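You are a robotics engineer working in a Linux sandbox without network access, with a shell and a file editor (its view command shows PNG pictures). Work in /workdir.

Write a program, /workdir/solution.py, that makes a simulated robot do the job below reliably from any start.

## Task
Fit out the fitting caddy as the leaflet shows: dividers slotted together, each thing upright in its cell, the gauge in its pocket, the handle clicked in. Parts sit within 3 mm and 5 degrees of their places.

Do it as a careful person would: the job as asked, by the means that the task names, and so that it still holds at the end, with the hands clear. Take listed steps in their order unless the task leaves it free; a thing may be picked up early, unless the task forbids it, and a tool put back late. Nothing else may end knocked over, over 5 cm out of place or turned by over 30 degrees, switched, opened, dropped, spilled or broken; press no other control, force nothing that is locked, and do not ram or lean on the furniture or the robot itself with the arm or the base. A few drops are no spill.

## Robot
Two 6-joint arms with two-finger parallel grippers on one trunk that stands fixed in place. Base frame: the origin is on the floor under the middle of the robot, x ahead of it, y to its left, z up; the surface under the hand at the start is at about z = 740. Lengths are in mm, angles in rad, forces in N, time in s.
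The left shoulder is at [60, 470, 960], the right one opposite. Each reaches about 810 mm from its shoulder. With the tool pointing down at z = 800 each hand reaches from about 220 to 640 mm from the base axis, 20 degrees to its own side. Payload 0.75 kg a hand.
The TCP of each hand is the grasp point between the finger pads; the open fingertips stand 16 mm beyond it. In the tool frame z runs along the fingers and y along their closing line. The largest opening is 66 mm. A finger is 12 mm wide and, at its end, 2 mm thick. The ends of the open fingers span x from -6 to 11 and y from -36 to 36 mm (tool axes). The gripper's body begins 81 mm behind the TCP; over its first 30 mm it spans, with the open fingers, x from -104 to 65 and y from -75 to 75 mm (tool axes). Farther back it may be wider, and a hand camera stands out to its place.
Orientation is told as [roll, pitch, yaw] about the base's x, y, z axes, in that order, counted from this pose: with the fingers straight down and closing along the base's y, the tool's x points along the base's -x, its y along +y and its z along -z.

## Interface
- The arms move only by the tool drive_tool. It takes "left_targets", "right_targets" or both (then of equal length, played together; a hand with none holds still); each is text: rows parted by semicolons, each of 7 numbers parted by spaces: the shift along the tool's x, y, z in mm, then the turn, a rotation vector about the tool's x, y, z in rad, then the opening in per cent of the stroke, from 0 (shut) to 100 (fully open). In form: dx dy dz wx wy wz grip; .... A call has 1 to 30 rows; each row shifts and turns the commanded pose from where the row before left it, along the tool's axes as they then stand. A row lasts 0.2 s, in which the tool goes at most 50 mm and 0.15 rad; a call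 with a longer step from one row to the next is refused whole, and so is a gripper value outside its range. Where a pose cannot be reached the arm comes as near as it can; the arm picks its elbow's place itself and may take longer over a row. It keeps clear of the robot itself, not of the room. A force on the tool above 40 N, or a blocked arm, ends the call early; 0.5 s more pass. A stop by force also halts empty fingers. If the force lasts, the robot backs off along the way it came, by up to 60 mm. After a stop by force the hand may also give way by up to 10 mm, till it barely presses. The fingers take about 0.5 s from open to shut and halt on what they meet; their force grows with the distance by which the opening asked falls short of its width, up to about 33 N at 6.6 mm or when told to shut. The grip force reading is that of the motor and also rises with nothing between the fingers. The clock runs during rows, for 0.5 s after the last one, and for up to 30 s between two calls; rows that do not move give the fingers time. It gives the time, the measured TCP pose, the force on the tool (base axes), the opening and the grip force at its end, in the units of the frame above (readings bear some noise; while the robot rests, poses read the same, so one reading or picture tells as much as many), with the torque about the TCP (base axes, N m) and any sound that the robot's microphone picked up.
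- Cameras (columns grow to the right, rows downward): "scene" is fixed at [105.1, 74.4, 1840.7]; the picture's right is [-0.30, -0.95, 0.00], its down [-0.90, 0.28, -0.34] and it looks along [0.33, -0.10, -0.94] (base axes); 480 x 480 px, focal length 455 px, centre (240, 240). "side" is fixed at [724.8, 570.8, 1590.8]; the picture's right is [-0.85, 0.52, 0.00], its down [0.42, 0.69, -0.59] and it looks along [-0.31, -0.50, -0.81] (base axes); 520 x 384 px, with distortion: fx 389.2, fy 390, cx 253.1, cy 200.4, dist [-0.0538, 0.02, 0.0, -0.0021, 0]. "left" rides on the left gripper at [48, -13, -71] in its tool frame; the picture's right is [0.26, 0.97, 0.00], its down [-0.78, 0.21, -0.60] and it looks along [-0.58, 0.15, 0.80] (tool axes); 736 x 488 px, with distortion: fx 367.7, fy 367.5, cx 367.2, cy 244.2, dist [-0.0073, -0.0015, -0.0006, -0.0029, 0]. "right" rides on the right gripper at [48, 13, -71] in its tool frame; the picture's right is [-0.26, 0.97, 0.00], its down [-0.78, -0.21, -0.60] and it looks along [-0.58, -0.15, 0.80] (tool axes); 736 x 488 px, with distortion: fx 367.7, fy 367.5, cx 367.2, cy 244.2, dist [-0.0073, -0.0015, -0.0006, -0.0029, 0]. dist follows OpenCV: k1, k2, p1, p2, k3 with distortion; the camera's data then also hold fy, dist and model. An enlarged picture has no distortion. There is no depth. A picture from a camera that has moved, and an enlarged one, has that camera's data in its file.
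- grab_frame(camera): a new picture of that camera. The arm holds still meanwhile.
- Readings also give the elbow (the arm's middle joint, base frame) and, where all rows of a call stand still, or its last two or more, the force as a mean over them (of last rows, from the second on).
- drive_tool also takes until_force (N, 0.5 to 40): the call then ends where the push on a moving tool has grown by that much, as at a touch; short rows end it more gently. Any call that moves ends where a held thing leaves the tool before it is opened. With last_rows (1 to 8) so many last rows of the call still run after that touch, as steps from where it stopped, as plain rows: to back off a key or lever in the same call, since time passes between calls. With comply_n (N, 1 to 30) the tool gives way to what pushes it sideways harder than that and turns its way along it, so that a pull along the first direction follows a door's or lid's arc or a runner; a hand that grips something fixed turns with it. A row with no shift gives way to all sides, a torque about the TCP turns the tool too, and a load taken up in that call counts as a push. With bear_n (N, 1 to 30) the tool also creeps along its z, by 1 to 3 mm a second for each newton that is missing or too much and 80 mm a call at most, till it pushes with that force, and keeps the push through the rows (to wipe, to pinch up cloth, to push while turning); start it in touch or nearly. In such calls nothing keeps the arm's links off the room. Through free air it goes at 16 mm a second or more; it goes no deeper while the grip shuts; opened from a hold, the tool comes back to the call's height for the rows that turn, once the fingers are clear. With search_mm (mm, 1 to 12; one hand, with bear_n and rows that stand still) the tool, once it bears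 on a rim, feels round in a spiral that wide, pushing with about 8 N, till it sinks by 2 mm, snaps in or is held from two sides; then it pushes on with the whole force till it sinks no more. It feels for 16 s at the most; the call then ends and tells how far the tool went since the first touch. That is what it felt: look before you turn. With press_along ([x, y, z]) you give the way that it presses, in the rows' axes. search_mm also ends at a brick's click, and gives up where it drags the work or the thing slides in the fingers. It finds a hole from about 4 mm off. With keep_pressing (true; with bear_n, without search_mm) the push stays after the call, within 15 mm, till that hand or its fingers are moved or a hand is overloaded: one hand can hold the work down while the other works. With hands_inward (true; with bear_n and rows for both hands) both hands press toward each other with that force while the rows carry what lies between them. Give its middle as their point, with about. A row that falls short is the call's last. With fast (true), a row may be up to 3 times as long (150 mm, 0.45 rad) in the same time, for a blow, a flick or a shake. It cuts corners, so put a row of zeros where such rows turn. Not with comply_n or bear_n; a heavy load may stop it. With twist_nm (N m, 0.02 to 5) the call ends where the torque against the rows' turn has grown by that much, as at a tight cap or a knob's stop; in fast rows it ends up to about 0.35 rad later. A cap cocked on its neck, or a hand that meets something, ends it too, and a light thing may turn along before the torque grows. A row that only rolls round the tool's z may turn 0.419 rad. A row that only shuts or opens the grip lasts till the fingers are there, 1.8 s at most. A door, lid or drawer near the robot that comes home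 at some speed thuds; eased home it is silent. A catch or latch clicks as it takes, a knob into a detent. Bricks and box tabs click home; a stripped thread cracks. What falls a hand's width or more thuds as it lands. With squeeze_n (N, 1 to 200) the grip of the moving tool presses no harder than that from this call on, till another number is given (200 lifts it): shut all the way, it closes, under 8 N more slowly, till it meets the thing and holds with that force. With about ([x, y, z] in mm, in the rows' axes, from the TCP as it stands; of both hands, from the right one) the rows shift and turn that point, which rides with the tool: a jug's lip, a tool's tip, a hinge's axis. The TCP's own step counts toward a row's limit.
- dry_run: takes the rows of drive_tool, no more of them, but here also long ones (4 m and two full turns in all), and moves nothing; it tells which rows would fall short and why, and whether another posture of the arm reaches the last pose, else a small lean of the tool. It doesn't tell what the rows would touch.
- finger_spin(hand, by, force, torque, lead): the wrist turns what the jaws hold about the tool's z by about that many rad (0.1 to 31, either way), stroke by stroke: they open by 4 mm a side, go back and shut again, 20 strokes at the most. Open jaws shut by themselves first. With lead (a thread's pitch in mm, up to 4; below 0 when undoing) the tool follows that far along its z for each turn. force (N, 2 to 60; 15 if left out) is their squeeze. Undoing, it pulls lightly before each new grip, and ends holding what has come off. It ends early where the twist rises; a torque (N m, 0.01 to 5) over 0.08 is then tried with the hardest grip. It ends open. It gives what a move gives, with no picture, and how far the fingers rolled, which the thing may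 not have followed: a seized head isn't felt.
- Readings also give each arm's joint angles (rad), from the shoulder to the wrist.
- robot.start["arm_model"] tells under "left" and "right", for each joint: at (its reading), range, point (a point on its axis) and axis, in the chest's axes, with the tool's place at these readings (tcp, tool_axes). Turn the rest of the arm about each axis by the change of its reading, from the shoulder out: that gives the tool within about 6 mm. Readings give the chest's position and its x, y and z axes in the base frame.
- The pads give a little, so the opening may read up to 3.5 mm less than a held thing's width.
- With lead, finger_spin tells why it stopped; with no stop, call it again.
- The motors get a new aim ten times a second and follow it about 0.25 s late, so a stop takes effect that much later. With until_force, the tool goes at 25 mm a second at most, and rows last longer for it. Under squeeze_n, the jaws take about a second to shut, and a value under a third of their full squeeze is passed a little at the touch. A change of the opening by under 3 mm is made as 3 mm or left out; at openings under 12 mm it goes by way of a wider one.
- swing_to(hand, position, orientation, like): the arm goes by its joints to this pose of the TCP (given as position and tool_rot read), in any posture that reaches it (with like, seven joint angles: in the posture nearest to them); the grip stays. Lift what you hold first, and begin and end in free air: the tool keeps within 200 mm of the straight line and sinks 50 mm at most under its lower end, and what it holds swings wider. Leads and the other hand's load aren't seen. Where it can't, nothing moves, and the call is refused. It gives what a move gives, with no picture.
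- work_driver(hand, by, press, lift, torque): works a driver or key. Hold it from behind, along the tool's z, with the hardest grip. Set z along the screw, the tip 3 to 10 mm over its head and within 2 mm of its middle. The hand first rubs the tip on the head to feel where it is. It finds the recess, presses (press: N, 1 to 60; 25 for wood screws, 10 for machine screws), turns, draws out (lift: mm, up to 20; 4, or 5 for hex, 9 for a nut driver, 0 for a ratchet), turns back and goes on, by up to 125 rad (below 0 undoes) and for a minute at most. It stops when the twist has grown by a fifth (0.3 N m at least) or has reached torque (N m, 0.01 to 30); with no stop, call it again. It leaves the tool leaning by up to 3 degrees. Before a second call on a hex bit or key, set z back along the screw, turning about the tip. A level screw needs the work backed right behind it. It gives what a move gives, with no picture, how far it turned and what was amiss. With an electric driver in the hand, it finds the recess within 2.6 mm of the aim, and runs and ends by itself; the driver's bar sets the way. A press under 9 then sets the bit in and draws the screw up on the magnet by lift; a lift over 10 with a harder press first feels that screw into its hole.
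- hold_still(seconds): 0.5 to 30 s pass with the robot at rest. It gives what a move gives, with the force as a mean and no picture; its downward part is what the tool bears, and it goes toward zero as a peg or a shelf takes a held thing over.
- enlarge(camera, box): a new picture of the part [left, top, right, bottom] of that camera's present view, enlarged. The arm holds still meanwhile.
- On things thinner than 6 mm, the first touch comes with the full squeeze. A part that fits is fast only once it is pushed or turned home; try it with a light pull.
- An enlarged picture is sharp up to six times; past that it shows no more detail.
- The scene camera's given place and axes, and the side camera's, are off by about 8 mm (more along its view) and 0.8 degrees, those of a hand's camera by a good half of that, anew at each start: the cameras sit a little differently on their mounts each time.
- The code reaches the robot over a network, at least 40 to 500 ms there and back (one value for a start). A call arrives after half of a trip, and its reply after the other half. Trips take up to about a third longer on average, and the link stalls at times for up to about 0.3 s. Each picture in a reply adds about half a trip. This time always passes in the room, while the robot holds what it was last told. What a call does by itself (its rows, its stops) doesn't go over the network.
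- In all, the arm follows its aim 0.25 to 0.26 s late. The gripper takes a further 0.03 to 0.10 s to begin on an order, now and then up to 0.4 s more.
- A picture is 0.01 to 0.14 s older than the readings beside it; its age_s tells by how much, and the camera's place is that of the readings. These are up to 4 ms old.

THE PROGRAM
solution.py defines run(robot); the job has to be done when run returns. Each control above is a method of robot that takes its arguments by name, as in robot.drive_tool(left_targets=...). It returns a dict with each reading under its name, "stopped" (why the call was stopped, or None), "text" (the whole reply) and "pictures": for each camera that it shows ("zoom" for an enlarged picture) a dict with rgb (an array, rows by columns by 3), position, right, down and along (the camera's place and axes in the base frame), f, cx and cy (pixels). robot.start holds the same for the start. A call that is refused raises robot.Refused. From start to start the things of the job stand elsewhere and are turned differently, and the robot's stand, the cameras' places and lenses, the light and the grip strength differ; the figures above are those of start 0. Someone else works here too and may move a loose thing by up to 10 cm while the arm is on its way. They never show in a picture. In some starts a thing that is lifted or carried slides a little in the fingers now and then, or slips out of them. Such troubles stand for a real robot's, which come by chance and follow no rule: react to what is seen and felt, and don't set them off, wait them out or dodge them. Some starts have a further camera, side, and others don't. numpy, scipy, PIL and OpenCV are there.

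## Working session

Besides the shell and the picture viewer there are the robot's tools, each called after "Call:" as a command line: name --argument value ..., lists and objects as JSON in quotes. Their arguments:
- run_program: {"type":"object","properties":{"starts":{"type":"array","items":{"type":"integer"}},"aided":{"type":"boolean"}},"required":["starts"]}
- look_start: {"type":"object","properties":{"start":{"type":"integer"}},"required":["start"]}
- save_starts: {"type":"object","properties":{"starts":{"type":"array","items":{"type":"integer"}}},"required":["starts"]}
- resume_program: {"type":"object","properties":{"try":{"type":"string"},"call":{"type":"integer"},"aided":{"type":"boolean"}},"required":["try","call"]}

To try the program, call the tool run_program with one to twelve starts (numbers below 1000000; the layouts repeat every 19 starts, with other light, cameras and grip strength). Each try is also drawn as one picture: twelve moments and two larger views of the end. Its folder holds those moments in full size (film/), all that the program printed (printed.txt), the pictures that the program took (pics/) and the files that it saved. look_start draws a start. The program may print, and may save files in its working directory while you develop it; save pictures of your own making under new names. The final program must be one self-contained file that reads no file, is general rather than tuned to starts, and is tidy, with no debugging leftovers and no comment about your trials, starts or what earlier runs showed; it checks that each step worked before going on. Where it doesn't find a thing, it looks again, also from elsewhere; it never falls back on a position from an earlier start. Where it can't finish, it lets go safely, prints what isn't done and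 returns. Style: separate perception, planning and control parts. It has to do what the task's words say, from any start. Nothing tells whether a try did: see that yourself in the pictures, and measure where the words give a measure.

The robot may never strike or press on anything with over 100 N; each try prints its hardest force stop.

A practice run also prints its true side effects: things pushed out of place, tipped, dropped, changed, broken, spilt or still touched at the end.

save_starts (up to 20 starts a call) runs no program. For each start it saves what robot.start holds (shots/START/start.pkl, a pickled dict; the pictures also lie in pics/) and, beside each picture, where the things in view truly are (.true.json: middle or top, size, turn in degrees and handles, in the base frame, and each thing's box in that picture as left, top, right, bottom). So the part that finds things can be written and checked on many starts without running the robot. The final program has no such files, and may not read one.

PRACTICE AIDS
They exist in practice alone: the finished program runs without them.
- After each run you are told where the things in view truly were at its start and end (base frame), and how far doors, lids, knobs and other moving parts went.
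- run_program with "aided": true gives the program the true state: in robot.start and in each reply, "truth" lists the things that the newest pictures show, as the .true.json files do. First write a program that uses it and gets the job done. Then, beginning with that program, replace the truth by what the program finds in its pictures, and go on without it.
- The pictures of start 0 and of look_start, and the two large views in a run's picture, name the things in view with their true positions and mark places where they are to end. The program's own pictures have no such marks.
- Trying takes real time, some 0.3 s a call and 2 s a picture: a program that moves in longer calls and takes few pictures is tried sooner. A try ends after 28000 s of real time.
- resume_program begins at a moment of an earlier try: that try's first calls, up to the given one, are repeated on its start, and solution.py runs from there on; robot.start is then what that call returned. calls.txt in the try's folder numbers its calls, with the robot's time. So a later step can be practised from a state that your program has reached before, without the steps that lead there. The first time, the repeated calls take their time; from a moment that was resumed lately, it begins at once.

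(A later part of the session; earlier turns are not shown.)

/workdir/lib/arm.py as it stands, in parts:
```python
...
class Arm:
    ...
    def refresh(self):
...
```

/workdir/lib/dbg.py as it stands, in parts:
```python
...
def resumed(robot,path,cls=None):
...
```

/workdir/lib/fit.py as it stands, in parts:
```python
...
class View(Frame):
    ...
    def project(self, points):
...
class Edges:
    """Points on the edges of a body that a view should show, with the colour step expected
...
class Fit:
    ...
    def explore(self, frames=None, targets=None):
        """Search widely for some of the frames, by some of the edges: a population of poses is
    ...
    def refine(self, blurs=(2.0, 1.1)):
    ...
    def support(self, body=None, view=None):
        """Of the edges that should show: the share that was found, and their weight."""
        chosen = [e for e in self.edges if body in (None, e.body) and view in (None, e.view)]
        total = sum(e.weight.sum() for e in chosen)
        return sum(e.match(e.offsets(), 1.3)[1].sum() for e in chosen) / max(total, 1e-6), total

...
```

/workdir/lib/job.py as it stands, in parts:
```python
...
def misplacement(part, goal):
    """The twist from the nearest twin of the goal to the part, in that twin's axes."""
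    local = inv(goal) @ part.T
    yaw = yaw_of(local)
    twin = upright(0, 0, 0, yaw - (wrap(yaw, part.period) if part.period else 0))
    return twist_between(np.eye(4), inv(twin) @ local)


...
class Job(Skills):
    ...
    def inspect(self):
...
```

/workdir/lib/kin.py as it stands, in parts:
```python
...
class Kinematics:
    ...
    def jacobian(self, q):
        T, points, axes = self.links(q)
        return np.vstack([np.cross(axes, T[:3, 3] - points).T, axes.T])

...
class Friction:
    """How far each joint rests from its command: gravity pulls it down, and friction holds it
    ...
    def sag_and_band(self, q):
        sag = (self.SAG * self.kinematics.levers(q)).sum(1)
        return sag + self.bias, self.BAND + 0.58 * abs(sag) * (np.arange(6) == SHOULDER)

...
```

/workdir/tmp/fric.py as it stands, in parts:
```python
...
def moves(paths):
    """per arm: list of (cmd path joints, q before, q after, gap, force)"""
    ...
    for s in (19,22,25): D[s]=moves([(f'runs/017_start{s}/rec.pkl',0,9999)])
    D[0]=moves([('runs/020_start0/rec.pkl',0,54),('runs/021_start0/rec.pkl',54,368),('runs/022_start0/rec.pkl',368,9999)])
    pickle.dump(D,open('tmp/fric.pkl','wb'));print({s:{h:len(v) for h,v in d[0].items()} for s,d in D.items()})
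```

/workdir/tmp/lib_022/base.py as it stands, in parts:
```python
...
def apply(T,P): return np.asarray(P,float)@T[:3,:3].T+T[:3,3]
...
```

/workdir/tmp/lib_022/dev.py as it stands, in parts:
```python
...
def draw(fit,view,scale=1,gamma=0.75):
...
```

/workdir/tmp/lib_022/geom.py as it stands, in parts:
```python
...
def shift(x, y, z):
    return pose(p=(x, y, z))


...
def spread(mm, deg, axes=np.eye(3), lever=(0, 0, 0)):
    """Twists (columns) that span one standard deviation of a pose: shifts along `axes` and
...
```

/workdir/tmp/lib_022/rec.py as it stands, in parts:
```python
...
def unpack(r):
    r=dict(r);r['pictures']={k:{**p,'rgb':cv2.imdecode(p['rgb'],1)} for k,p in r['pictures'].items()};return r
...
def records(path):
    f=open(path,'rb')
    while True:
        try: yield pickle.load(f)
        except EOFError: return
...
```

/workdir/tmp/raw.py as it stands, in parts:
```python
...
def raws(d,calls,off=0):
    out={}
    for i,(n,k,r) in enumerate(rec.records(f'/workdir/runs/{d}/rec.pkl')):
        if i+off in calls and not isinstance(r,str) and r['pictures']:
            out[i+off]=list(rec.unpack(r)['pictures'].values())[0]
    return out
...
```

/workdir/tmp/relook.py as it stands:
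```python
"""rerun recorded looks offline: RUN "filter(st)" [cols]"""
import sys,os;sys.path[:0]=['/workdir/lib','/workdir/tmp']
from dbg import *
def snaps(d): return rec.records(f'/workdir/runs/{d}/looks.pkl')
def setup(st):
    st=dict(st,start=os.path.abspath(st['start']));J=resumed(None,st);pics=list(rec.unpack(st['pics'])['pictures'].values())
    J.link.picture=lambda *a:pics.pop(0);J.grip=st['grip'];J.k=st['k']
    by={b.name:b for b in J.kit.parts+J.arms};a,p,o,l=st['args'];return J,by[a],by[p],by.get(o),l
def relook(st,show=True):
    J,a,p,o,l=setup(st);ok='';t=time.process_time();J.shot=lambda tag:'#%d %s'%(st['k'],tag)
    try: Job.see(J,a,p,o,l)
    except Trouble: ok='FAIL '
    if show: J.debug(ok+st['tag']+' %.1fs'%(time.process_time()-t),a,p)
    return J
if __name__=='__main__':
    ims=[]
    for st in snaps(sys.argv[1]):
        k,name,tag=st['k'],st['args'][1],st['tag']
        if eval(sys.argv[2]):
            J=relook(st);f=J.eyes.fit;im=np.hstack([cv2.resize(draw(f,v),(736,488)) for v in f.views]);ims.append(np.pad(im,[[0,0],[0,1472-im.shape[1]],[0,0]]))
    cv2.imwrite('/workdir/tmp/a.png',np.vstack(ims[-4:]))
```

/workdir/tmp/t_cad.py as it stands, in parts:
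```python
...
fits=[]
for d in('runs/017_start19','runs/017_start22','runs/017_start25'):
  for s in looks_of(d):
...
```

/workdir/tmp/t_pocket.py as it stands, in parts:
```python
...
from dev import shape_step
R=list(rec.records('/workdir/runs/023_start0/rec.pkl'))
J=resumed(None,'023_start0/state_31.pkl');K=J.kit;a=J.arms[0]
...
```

View /workdir/runs/024_start0/film.png

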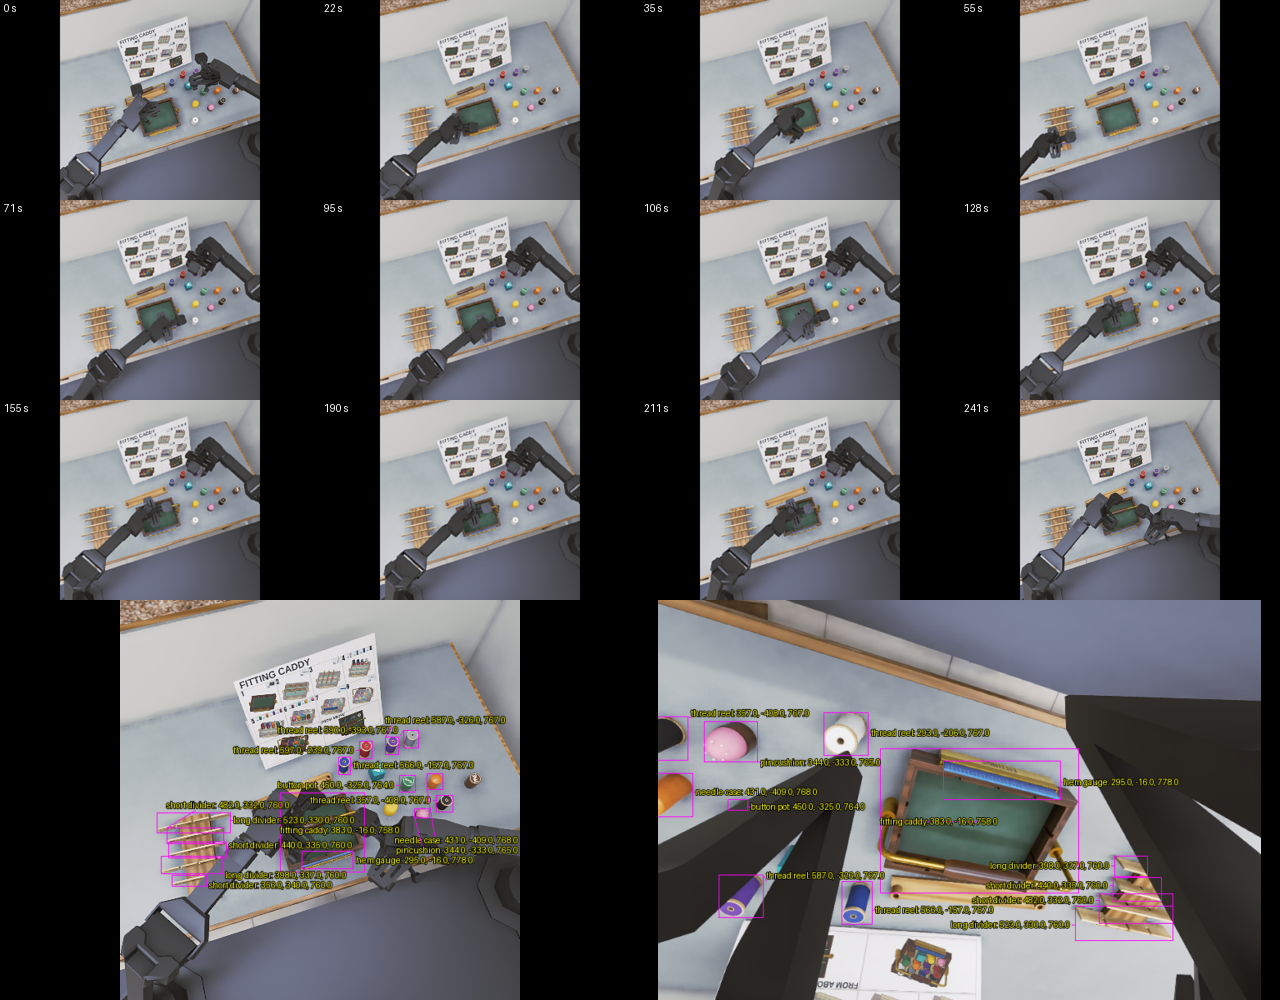

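View /workdir/tmp/a.png

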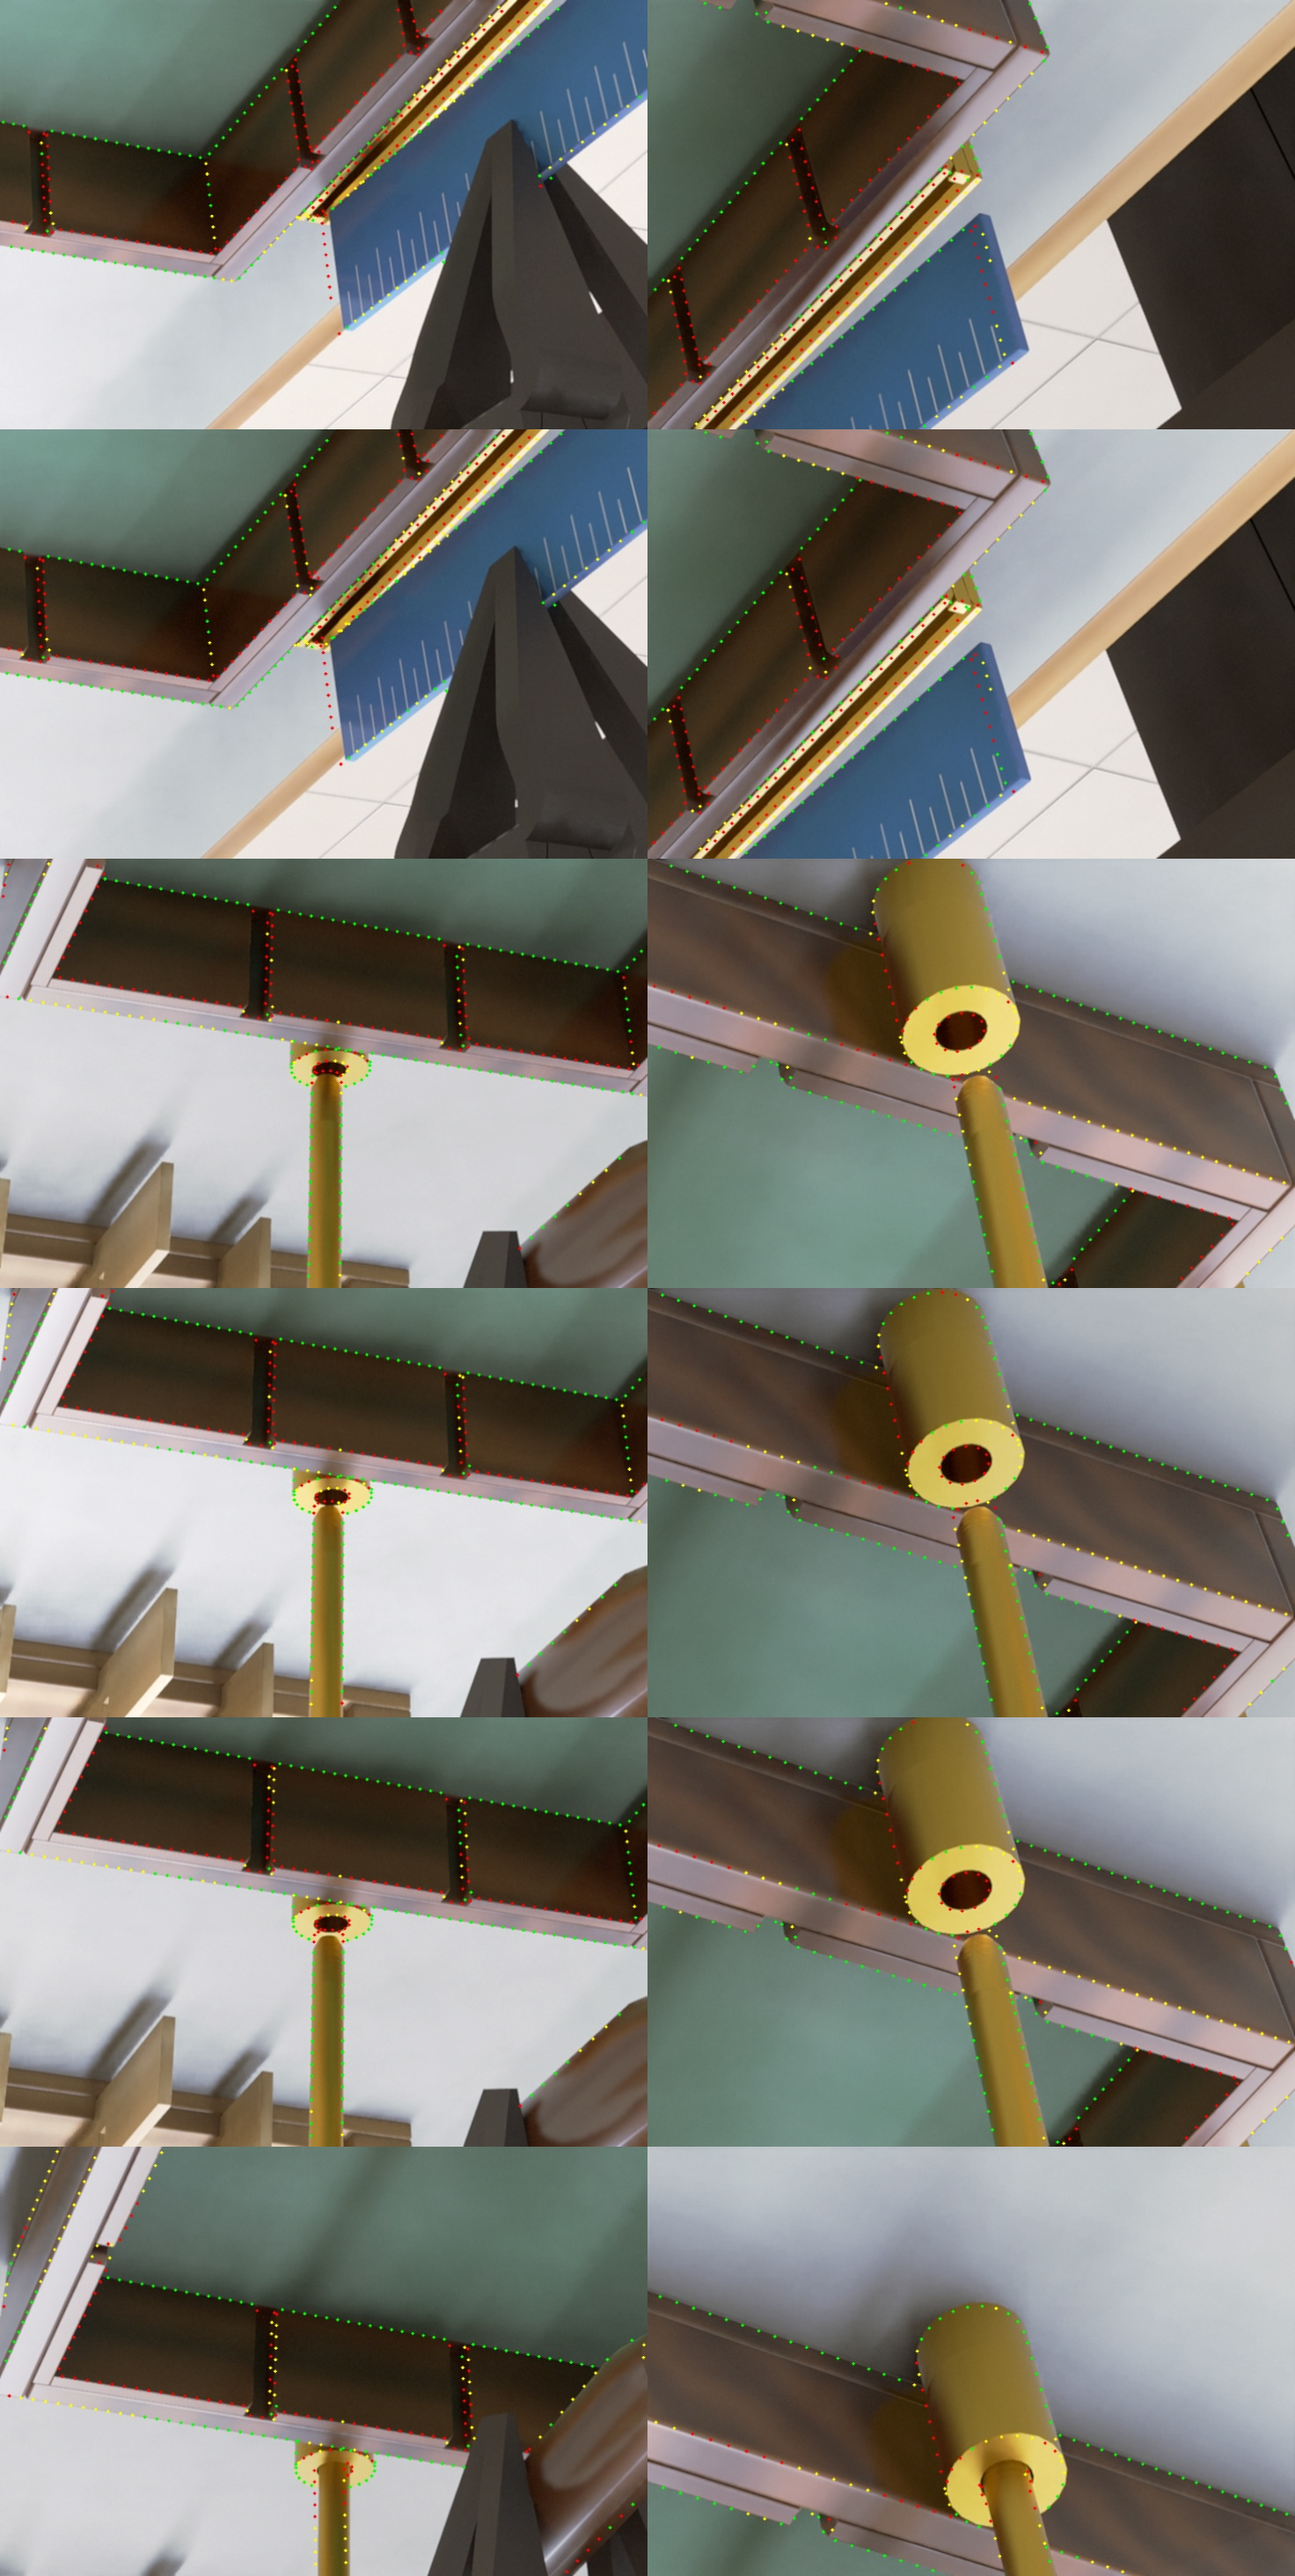

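```bash
cd /workdir; ls runs/024_start0/pics | tail -5; ls runs/024_start0/film | head -30; grep -l -i handle shots/*/pics/*.true.json | head; python - <<'E'
import json,glob,collections
c=collections.Counter()
for f in glob.glob('/workdir/shots/*/pics/*.true.json'):
    t=json.load(open(f))['things'];c[len(t)]+=1
    for x in t:
        c[x['name']]+=1
        if 'handle' in x['name'] and c[x['name']]<3: print(f,x)
print(c)
E
cat > solution.py <<'E'
import sys;sys.path.insert(0,'/workdir/lib')
from dbg import *
def run(robot):
    J=resumed(robot,'024_start0/state_163.pkl');K=J.kit
    for cam,pts in(('scene',apply(K.handle.T,[[0,0,99],[10,0,99]])),('left',apply(K.handle.T,[[0,0,99],[10,0,99]])),('right',apply(K.handle.T,[[0,0,99],[10,0,99]]))):
        px=J.eyes.lenses[cam].project(pts)[0];r=robot.enlarge(camera=cam,box=[int(v) for v in np.r_[px-30,px+30].clip(0,479)]);print(cam,r.get('truth'))
E
```

```text
191_zoom.png
199_zoom.json
199_zoom.png
200_zoom.json
200_zoom.png
00_0s.png
01_22s.png
02_35s.png
03_55s.png
04_71s.png
05_95s.png
06_106s.png
07_128s.png
08_155s.png
09_190s.png
10_211s.png
11_241s.png
Counter({'thread reel': 456, 'short divider': 228, 'long divider': 152, 16: 76, 'fitting caddy': 76, 'hem gauge': 76, 'needle case': 76, 'button pot': 76, 'pincushion': 76})
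```

Call:
resume_program --try "024_start0" --call 163 --aided true

```text
start 0: the program ran to its end; ended at 220 s after 3 calls; force stops 0; side effects: none; picture: runs/025_start0/film.png
truly, at the start (base frame, mm): fitting caddy middle [378.0, -10.0, 758.0], turned -90.0 degrees; long divider middle [398.0, 337.0, 760.0], turned -93.0 degrees; long divider middle [523.0, 330.0, 760.0], turned -93.0 degrees; short divider middle [356.0, 340.0, 760.0], turned -93.0 degrees; short divider middle [440.0, 335.0, 760.0], turned -93.0 degrees; short divider middle [482.0, 332.0, 760.0], turned -93.0 degrees; hem gauge middle [314.0, 342.0, 762.0], turned -93.0 degrees; thread reel middle [357.0, -408.0, 767.0], turned -155.0 degrees; thread reel middle [566.0, -157.0, 767.0], turned -180.0 degrees; thread reel middle [590.0, -393.0, 767.0], turned -130.0 degrees; thread reel middle [293.0, -206.0, 767.0], turned -24.0 degrees; thread reel middle [597.0, -239.0, 767.0], turned -169.0 degrees; thread reel middle [587.0, -326.0, 767.0], turned -128.0 degrees; needle case middle [431.0, -409.0, 768.0], turned -86.0 degrees; button pot middle [450.0, -325.0, 764.0], turned -141.0 degrees; pincushion middle [344.0, -333.0, 765.0], turned 90.0 degrees
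truly, at the end (base frame, mm): fitting caddy middle [383.0, -16.0, 758.0], turned -90.0 degrees; long divider middle [398.0, 337.0, 760.0], turned -93.0 degrees; long divider middle [523.0, 330.0, 760.0], turned -93.0 degrees; short divider middle [356.0, 340.0, 760.0], turned -93.0 degrees; short divider middle [440.0, 335.0, 760.0], turned -93.0 degrees; short divider middle [482.0, 332.0, 760.0], turned -93.0 degrees; hem gauge middle [295.0, -16.0, 778.0], turned -90.0 degrees; thread reel middle [357.0, -408.0, 767.0], turned -155.0 degrees; thread reel middle [566.0, -157.0, 767.0], turned -180.0 degrees; thread reel middle [590.0, -393.0, 767.0], turned -130.0 degrees; thread reel middle [293.0, -206.0, 767.0], turned -24.0 degrees; thread reel middle [597.0, -239.0, 767.0], turned -169.0 degrees; thread reel middle [587.0, -326.0, 767.0], turned -128.0 degrees; needle case middle [431.0, -409.0, 768.0], turned -86.0 degrees; button pot middle [450.0, -325.0, 764.0], turned -141.0 degrees; pincushion middle [344.0, -333.0, 765.0], turned 90.0 degrees
8.0, 38.0, 48.0], 'yaw': -141.0, 'tilt': 0, 'foot_top_z': [740.0, 788.0]}, {'name': 'pincushion', 'centre': [344.0, -333.0, 765.0], 'size': [39.0, 39.0, 50.0], 'yaw': 90.0, 'tilt': 0, 'foot_top_z': [740.0, 790.0]}]
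right [{'name': 'fitting caddy', 'centre': [383.0, -16.0, 758.0], 'size': [268.0, 186.0, 36.0], 'yaw': -90.0, 'tilt': 0, 'foot_top_z': [740.0, 776.0]}, {'name': 'long divider', 'centre': [398.0, 337.0, 760.0], 'size': [211.0, 4.0, 28.0], 'yaw': -93.0, 'tilt': 0, 'foot_top_z': [746.0, 774.0]}, {'name': 'long divider', 'centre': [523.0, 330.0, 760.0], 'size': [211.0, 4.0, 28.0], 'yaw': -93.0, 'tilt': 0, 'foot_top_z': [746.0, 774.0]}, {'name': 'short divider', 'centre': [356.0, 340.0, 760.0], 'size': [159.0, 4.0, 28.0], 'yaw': -93.0, 'tilt': 0, 'foot_top_z': [746.0, 774.0]}, {'name': 'short divider', 'centre': [440.0, 335.0, 760.0], 'size': [159.0, 4.0, 28.0], 'yaw': -93.0, 'tilt': 0, 'foot_top_z': [746.0, 774.0]}, {'name': 'short divider', 'centre': [482.0, 332.0, 760.0], 'size': [159.0, 4.0, 28.0], 'yaw': -93.0, 'tilt': 0, 'foot_top_z': [746.0, 774.0]}, {'name': 'hem gauge', 'centre': [295.0, -16.0, 778.0], 'size': [150.0, 3.0, 32.0], 'yaw': -90.0, 'tilt': 0, 'foot_top_z': [762.0, 794.0]}, {'name': 'thread reel', 'centre': [357.0, -408.0, 767.0], 'size': [34.0, 34.0, 55.0], 'yaw': -155.0, 'tilt': 0, 'foot_top_z': [740.0, 795.0]}, {'name': 'thread reel', 'centre': [566.0, -157.0, 767.0], 'size': [34.0, 34.0, 55.0], 'yaw': -180.0, 'tilt': 0, 'foot_top_z': [740.0, 795.0]}, {'name': 'thread reel', 'centre': [590.0, -393.0, 767.0], 'size': [34.0, 34.0, 55.0], 'yaw': -130.0, 'tilt': 0, 'foot_top_z': [740.0, 795.0]}, {'name': 'thread reel', 'centre': [293.0, -206.0, 767.0], 'size': [34.0, 34.0, 55.0], 'yaw': -24.0, 'tilt': 0, 'foot_top_z': [740.0, 795.0]}, {'name': 'thread reel', 'centre': [597.0, -239.0, 767.0], 'size': [34.0, 34.0, 55.0], 'yaw': -169.0, 'tilt': 0, 'foot_top_z': [740.0, 795.0]}, {'name': 'thread reel', 'centre': [587.0, -326.0, 767.0], 'size': [34.0, 34.0, 55.0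], 'yaw': -128.0, 'tilt': 0, 'foot_top_z': [740.0, 795.0]}, {'name': 'needle case', 'centre': [431.0, -409.0, 768.0], 'size': [35.0, 35.0, 57.0], 'yaw': -86.0, 'tilt': 0, 'foot_top_z': [740.0, 797.0]}, {'name': 'button pot', 'centre': [450.0, -325.0, 764.0], 'size': [38.0, 38.0, 48.0], 'yaw': -141.0, 'tilt': 0, 'foot_top_z': [740.0, 788.0]}, {'name': 'pincushion', 'centre': [344.0, -333.0, 765.0], 'size': [39.0, 39.0, 50.0], 'yaw': 90.0, 'tilt': 0, 'foot_top_z': [740.0, 790.0]}]
```

```bash
cd /workdir; cat > tmp/t1.py <<'E'
from relook import *
R=list(rec.records('/workdir/runs/024_start0/rec.pkl'))
print([(i+31,r[0],r[1].get('camera')) for i,r in enumerate(R)][-9:])
J=resumed(None,'024_start0/state_163.pkl');K=J.kit
J.link.reading=[r[2] for r in R if r[0]=='drive_tool'][-1]
for a in J.arms: a.refresh()
pics=[rec.unpack(r[2])['pictures']['zoom'] for r in R[-2:]];J.link.picture=lambda *a:pics.pop(0)
J.eyes.inspect(J.arms);f=J.eyes.fit
for g in(.42,.42,.3):
  Edges.GRAIN=g;K.handle.T=K.caddy.T@shift(0,0,11)
  f=Fit(f.views,[K.caddy,K.handle,K.gauge],f.bodies,{**{a.hand:spread(2,.5) for a in J.arms},K.handle:spread(2,2),K.gauge:spread(2,1)}).explore([K.handle]).refine()
  print(misplacement(K.handle,K.caddy.T@K.handle.place)*S,f.support(K.handle),misplacement(K.gauge,K.caddy.T@K.gauge.place)*S)
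cv2.imwrite('/workdir/tmp/a.png',np.vstack([draw(f,v,2) for v in f.views]))
E
export OMP_NUM_THREADS=1; python tmp/t1.py
```

```text
[(162, 'grab_frame', 'left'), (163, 'enlarge', 'right'), (164, 'drive_tool', None), (165, 'drive_tool', None), (166, 'drive_tool', None), (167, 'drive_tool', None), (168, 'drive_tool', None), (169, 'enlarge', 'left'), (170, 'enlarge', 'right')]
[-0.    0.2   5.48 -0.03  0.05  0.04] (np.float64(0.5902589352933133), np.float64(207.73606827318673)) [-0.1  -0.03 -0.56 -0.31 -0.39 -0.31]
[0.01 0.19 5.61 0.03 0.06 0.06] (np.float64(0.5926553346163422), np.float64(208.73889280761864)) [-0.25 -0.29 -0.17 -0.44 -0.31 -0.27]
[0.04 0.17 5.63 0.01 0.03 0.03] (np.float64(0.5874388285375818), np.float64(208.7357887030517)) [-0.29 -0.48  0.01 -0.68 -0.25 -0.26]
```

View /workdir/tmp/a.png

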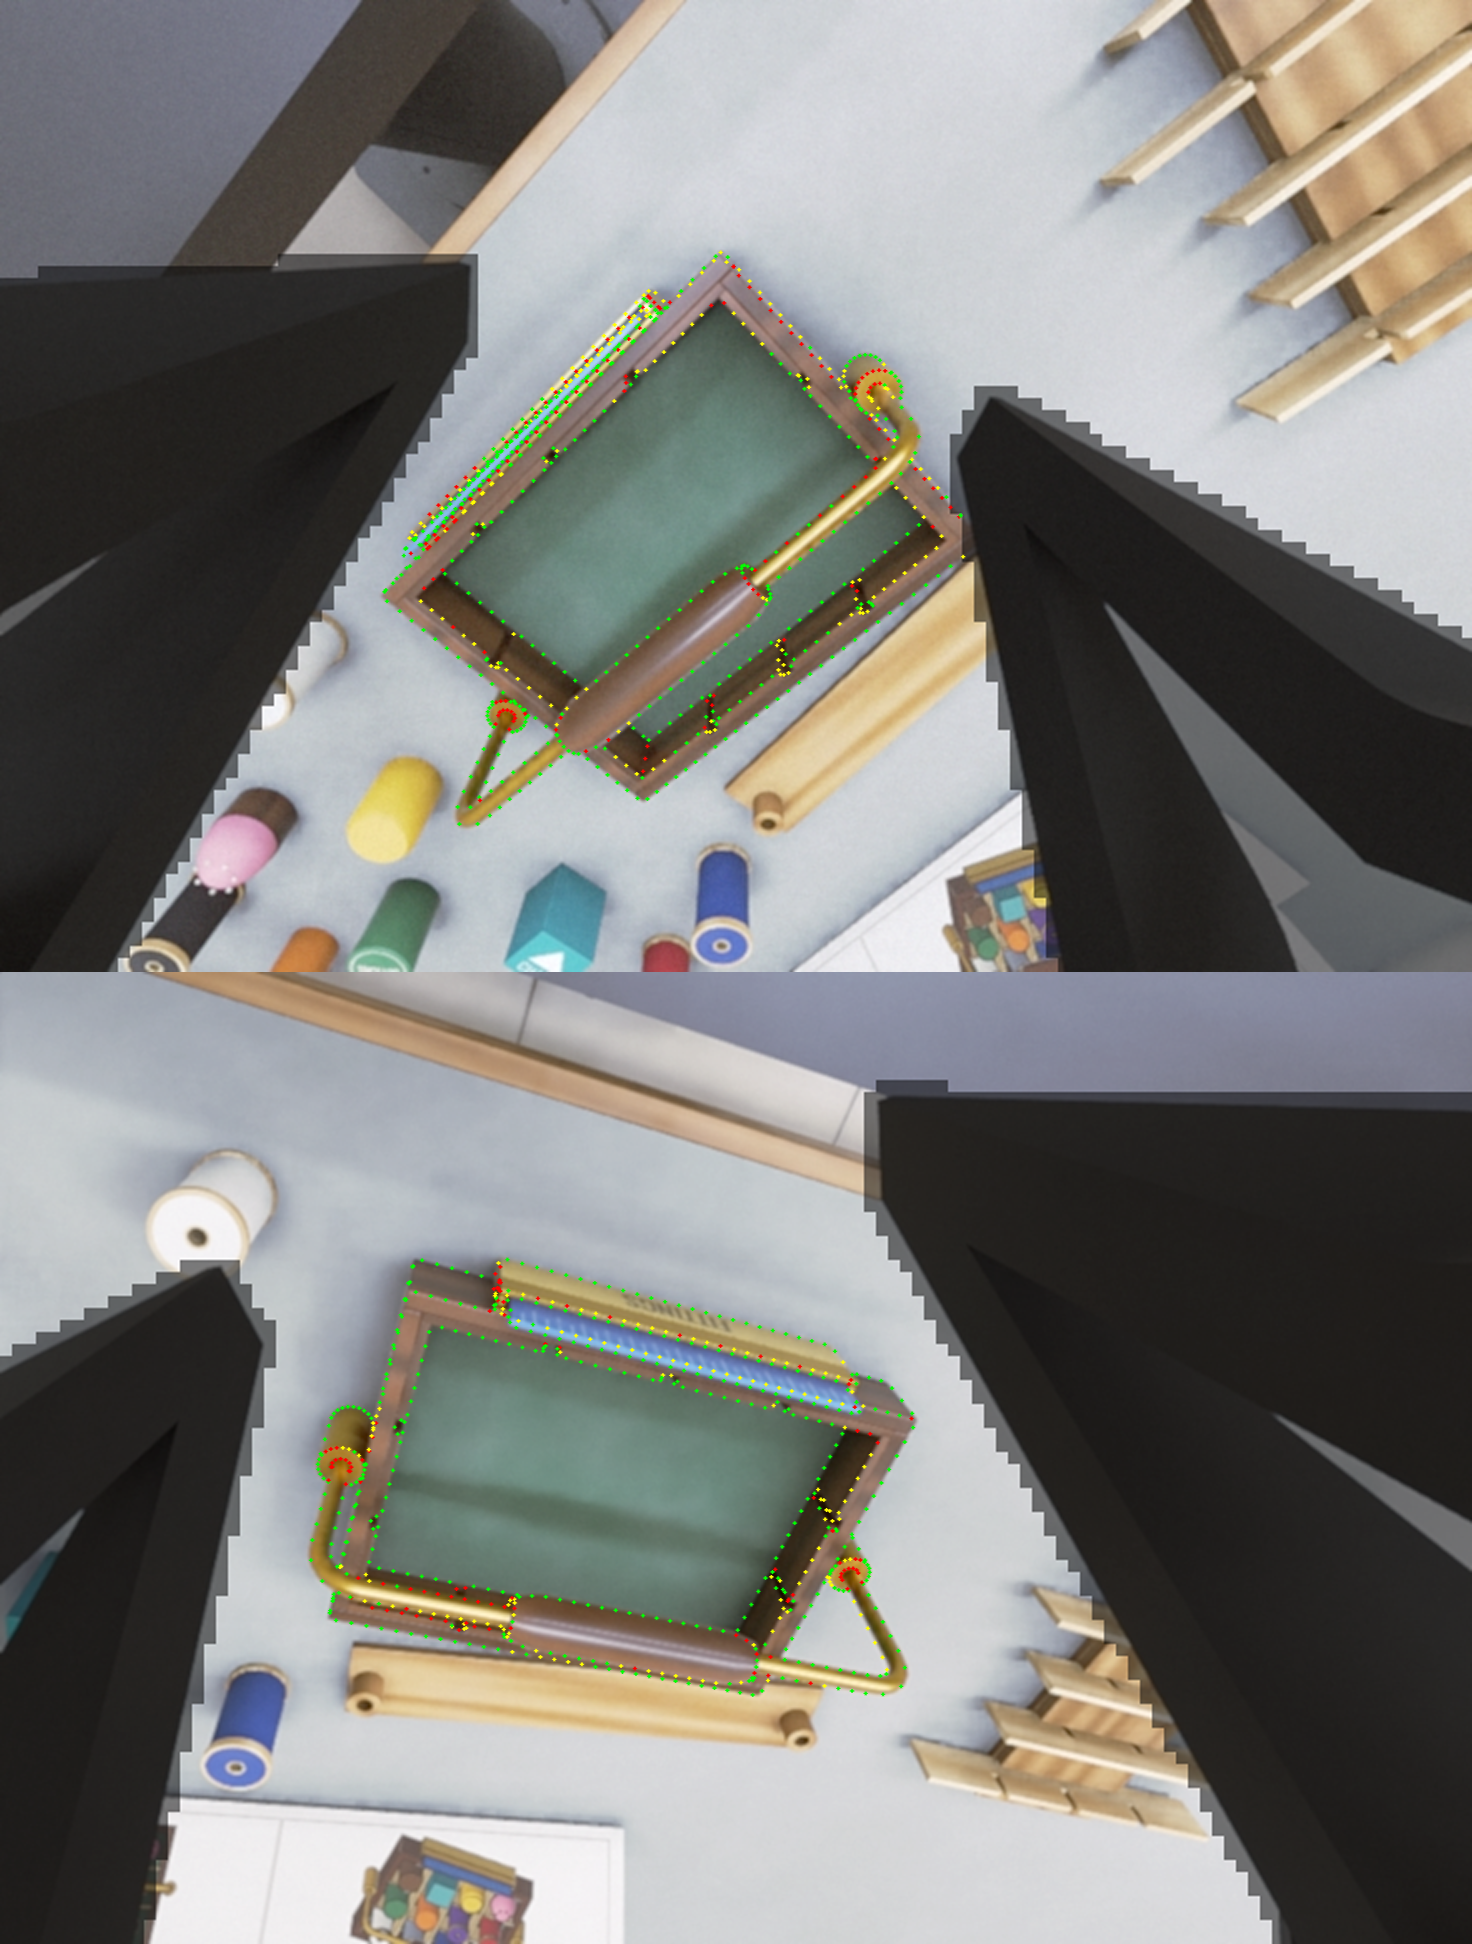

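```bash
cd /workdir/tmp; cat > t2.py <<'E'
from fric import *
import collections
c=collections.Counter()
for d in('017_start19','017_start22','021_start0','022_start0','024_start0'):
    for i,(n,k,r) in enumerate(rec.records(f'/workdir/runs/{d}/rec.pkl')):
        if not isinstance(r,str) and r.get('heard'): print(d,i,n,repr(r['heard']))
o,kin=moves([('/workdir/runs/023_start0/rec.pkl',0,31),('/workdir/runs/024_start0/rec.pkl',31,999)])
R=list(rec.records('/workdir/runs/023_start0/rec.pkl'))+list(rec.records('/workdir/runs/024_start0/rec.pkl'))[1:]
k=kin['left'];F=Friction(k);A=[];B=[]
for m in o['left']:
    r=R[m['n']][2];J=k.jacobian(m['q']);tau=J[:3].T@np.array(r['left_ft_force'])/1000+J[3:].T@np.array(r['left_torque'])
    e=m['q']-m['c'][-1]-F.sag_and_band(m['q'])[0];A.append(e);B.append(tau)
    if 132<m['n']<156: print(m['n'],(e*1000).round(),tau.round(2),r['left_ft_force'])
A,B=np.array(A),np.array(B)
for j in range(6): p=np.polyfit(A[:,j],B[:,j],1);print(j,p,np.corrcoef(A[:,j],B[:,j])[0,1])
K=np.array([np.polyfit(A[:,j],B[:,j],1)[0] for j in range(6)]);J=k.jacobian(o['left'][-8]['q'])[:3]/1000;print((J/K)@J.T*1000)
E
export OMP_NUM_THREADS=1; python t2.py
```

```text
022_start0 201 drive_tool 'thud'
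022_start0 202 drive_tool 'thud, thud'
022_start0 919 drive_tool 'thud, thud'
024_start0 124 drive_tool 'snap'
134 [ -3. -15.  12.   4.  -5.  -6.] [-0.63 -0.26  1.99 -0.08  1.61  0.08] [-3.7, 7.3, 2.5]
135 [ -2. -30.  11.   0.  -5.  -1.] [-0.09 -3.91  1.96  0.12  2.26  0.05] [-9.8, 14.9, 9.6]
140 [ -3. -24.  -2.   4.   5.  -4.] [-0.18 -7.19 -3.79 -0.06 -0.42 -0.1 ] [-0.7, 1.9, 13.4]
145 [ -3. -31.  -4.   5.   5. -10.] [-0.4  -8.18 -3.59 -0.11 -0.08 -0.12] [-2.2, 4.9, 15.6]
150 [ -2. -32.  -2.  -6.  -4.   3.] [ 0.23 -7.39 -4.73 -0.02 -1.44 -0.15] [0.0, -0.4, 12.1]
155 [ -3. -45.  -3.   4.  -6.  -6.] [ -0.3  -10.72  -4.32  -0.08  -0.18  -0.09] [-4.4, 7.6, 20.3]
0 [17.52 -0.07] 0.1634124149849378
1 [159.27   0.99] 0.7800159452432516
2 [168.77  -0.7 ] 0.5894629196355815
3 [-2.62 -0.01] -0.08864772352384878
4 [-36.44   0.11] -0.14257976424481997
5 [-3.42 -0.  ] -0.2466569888294096
[[ 9.32  6.27  0.62]
 [ 6.27  3.84 -0.29]
 [ 0.62 -0.29  2.64]]
```

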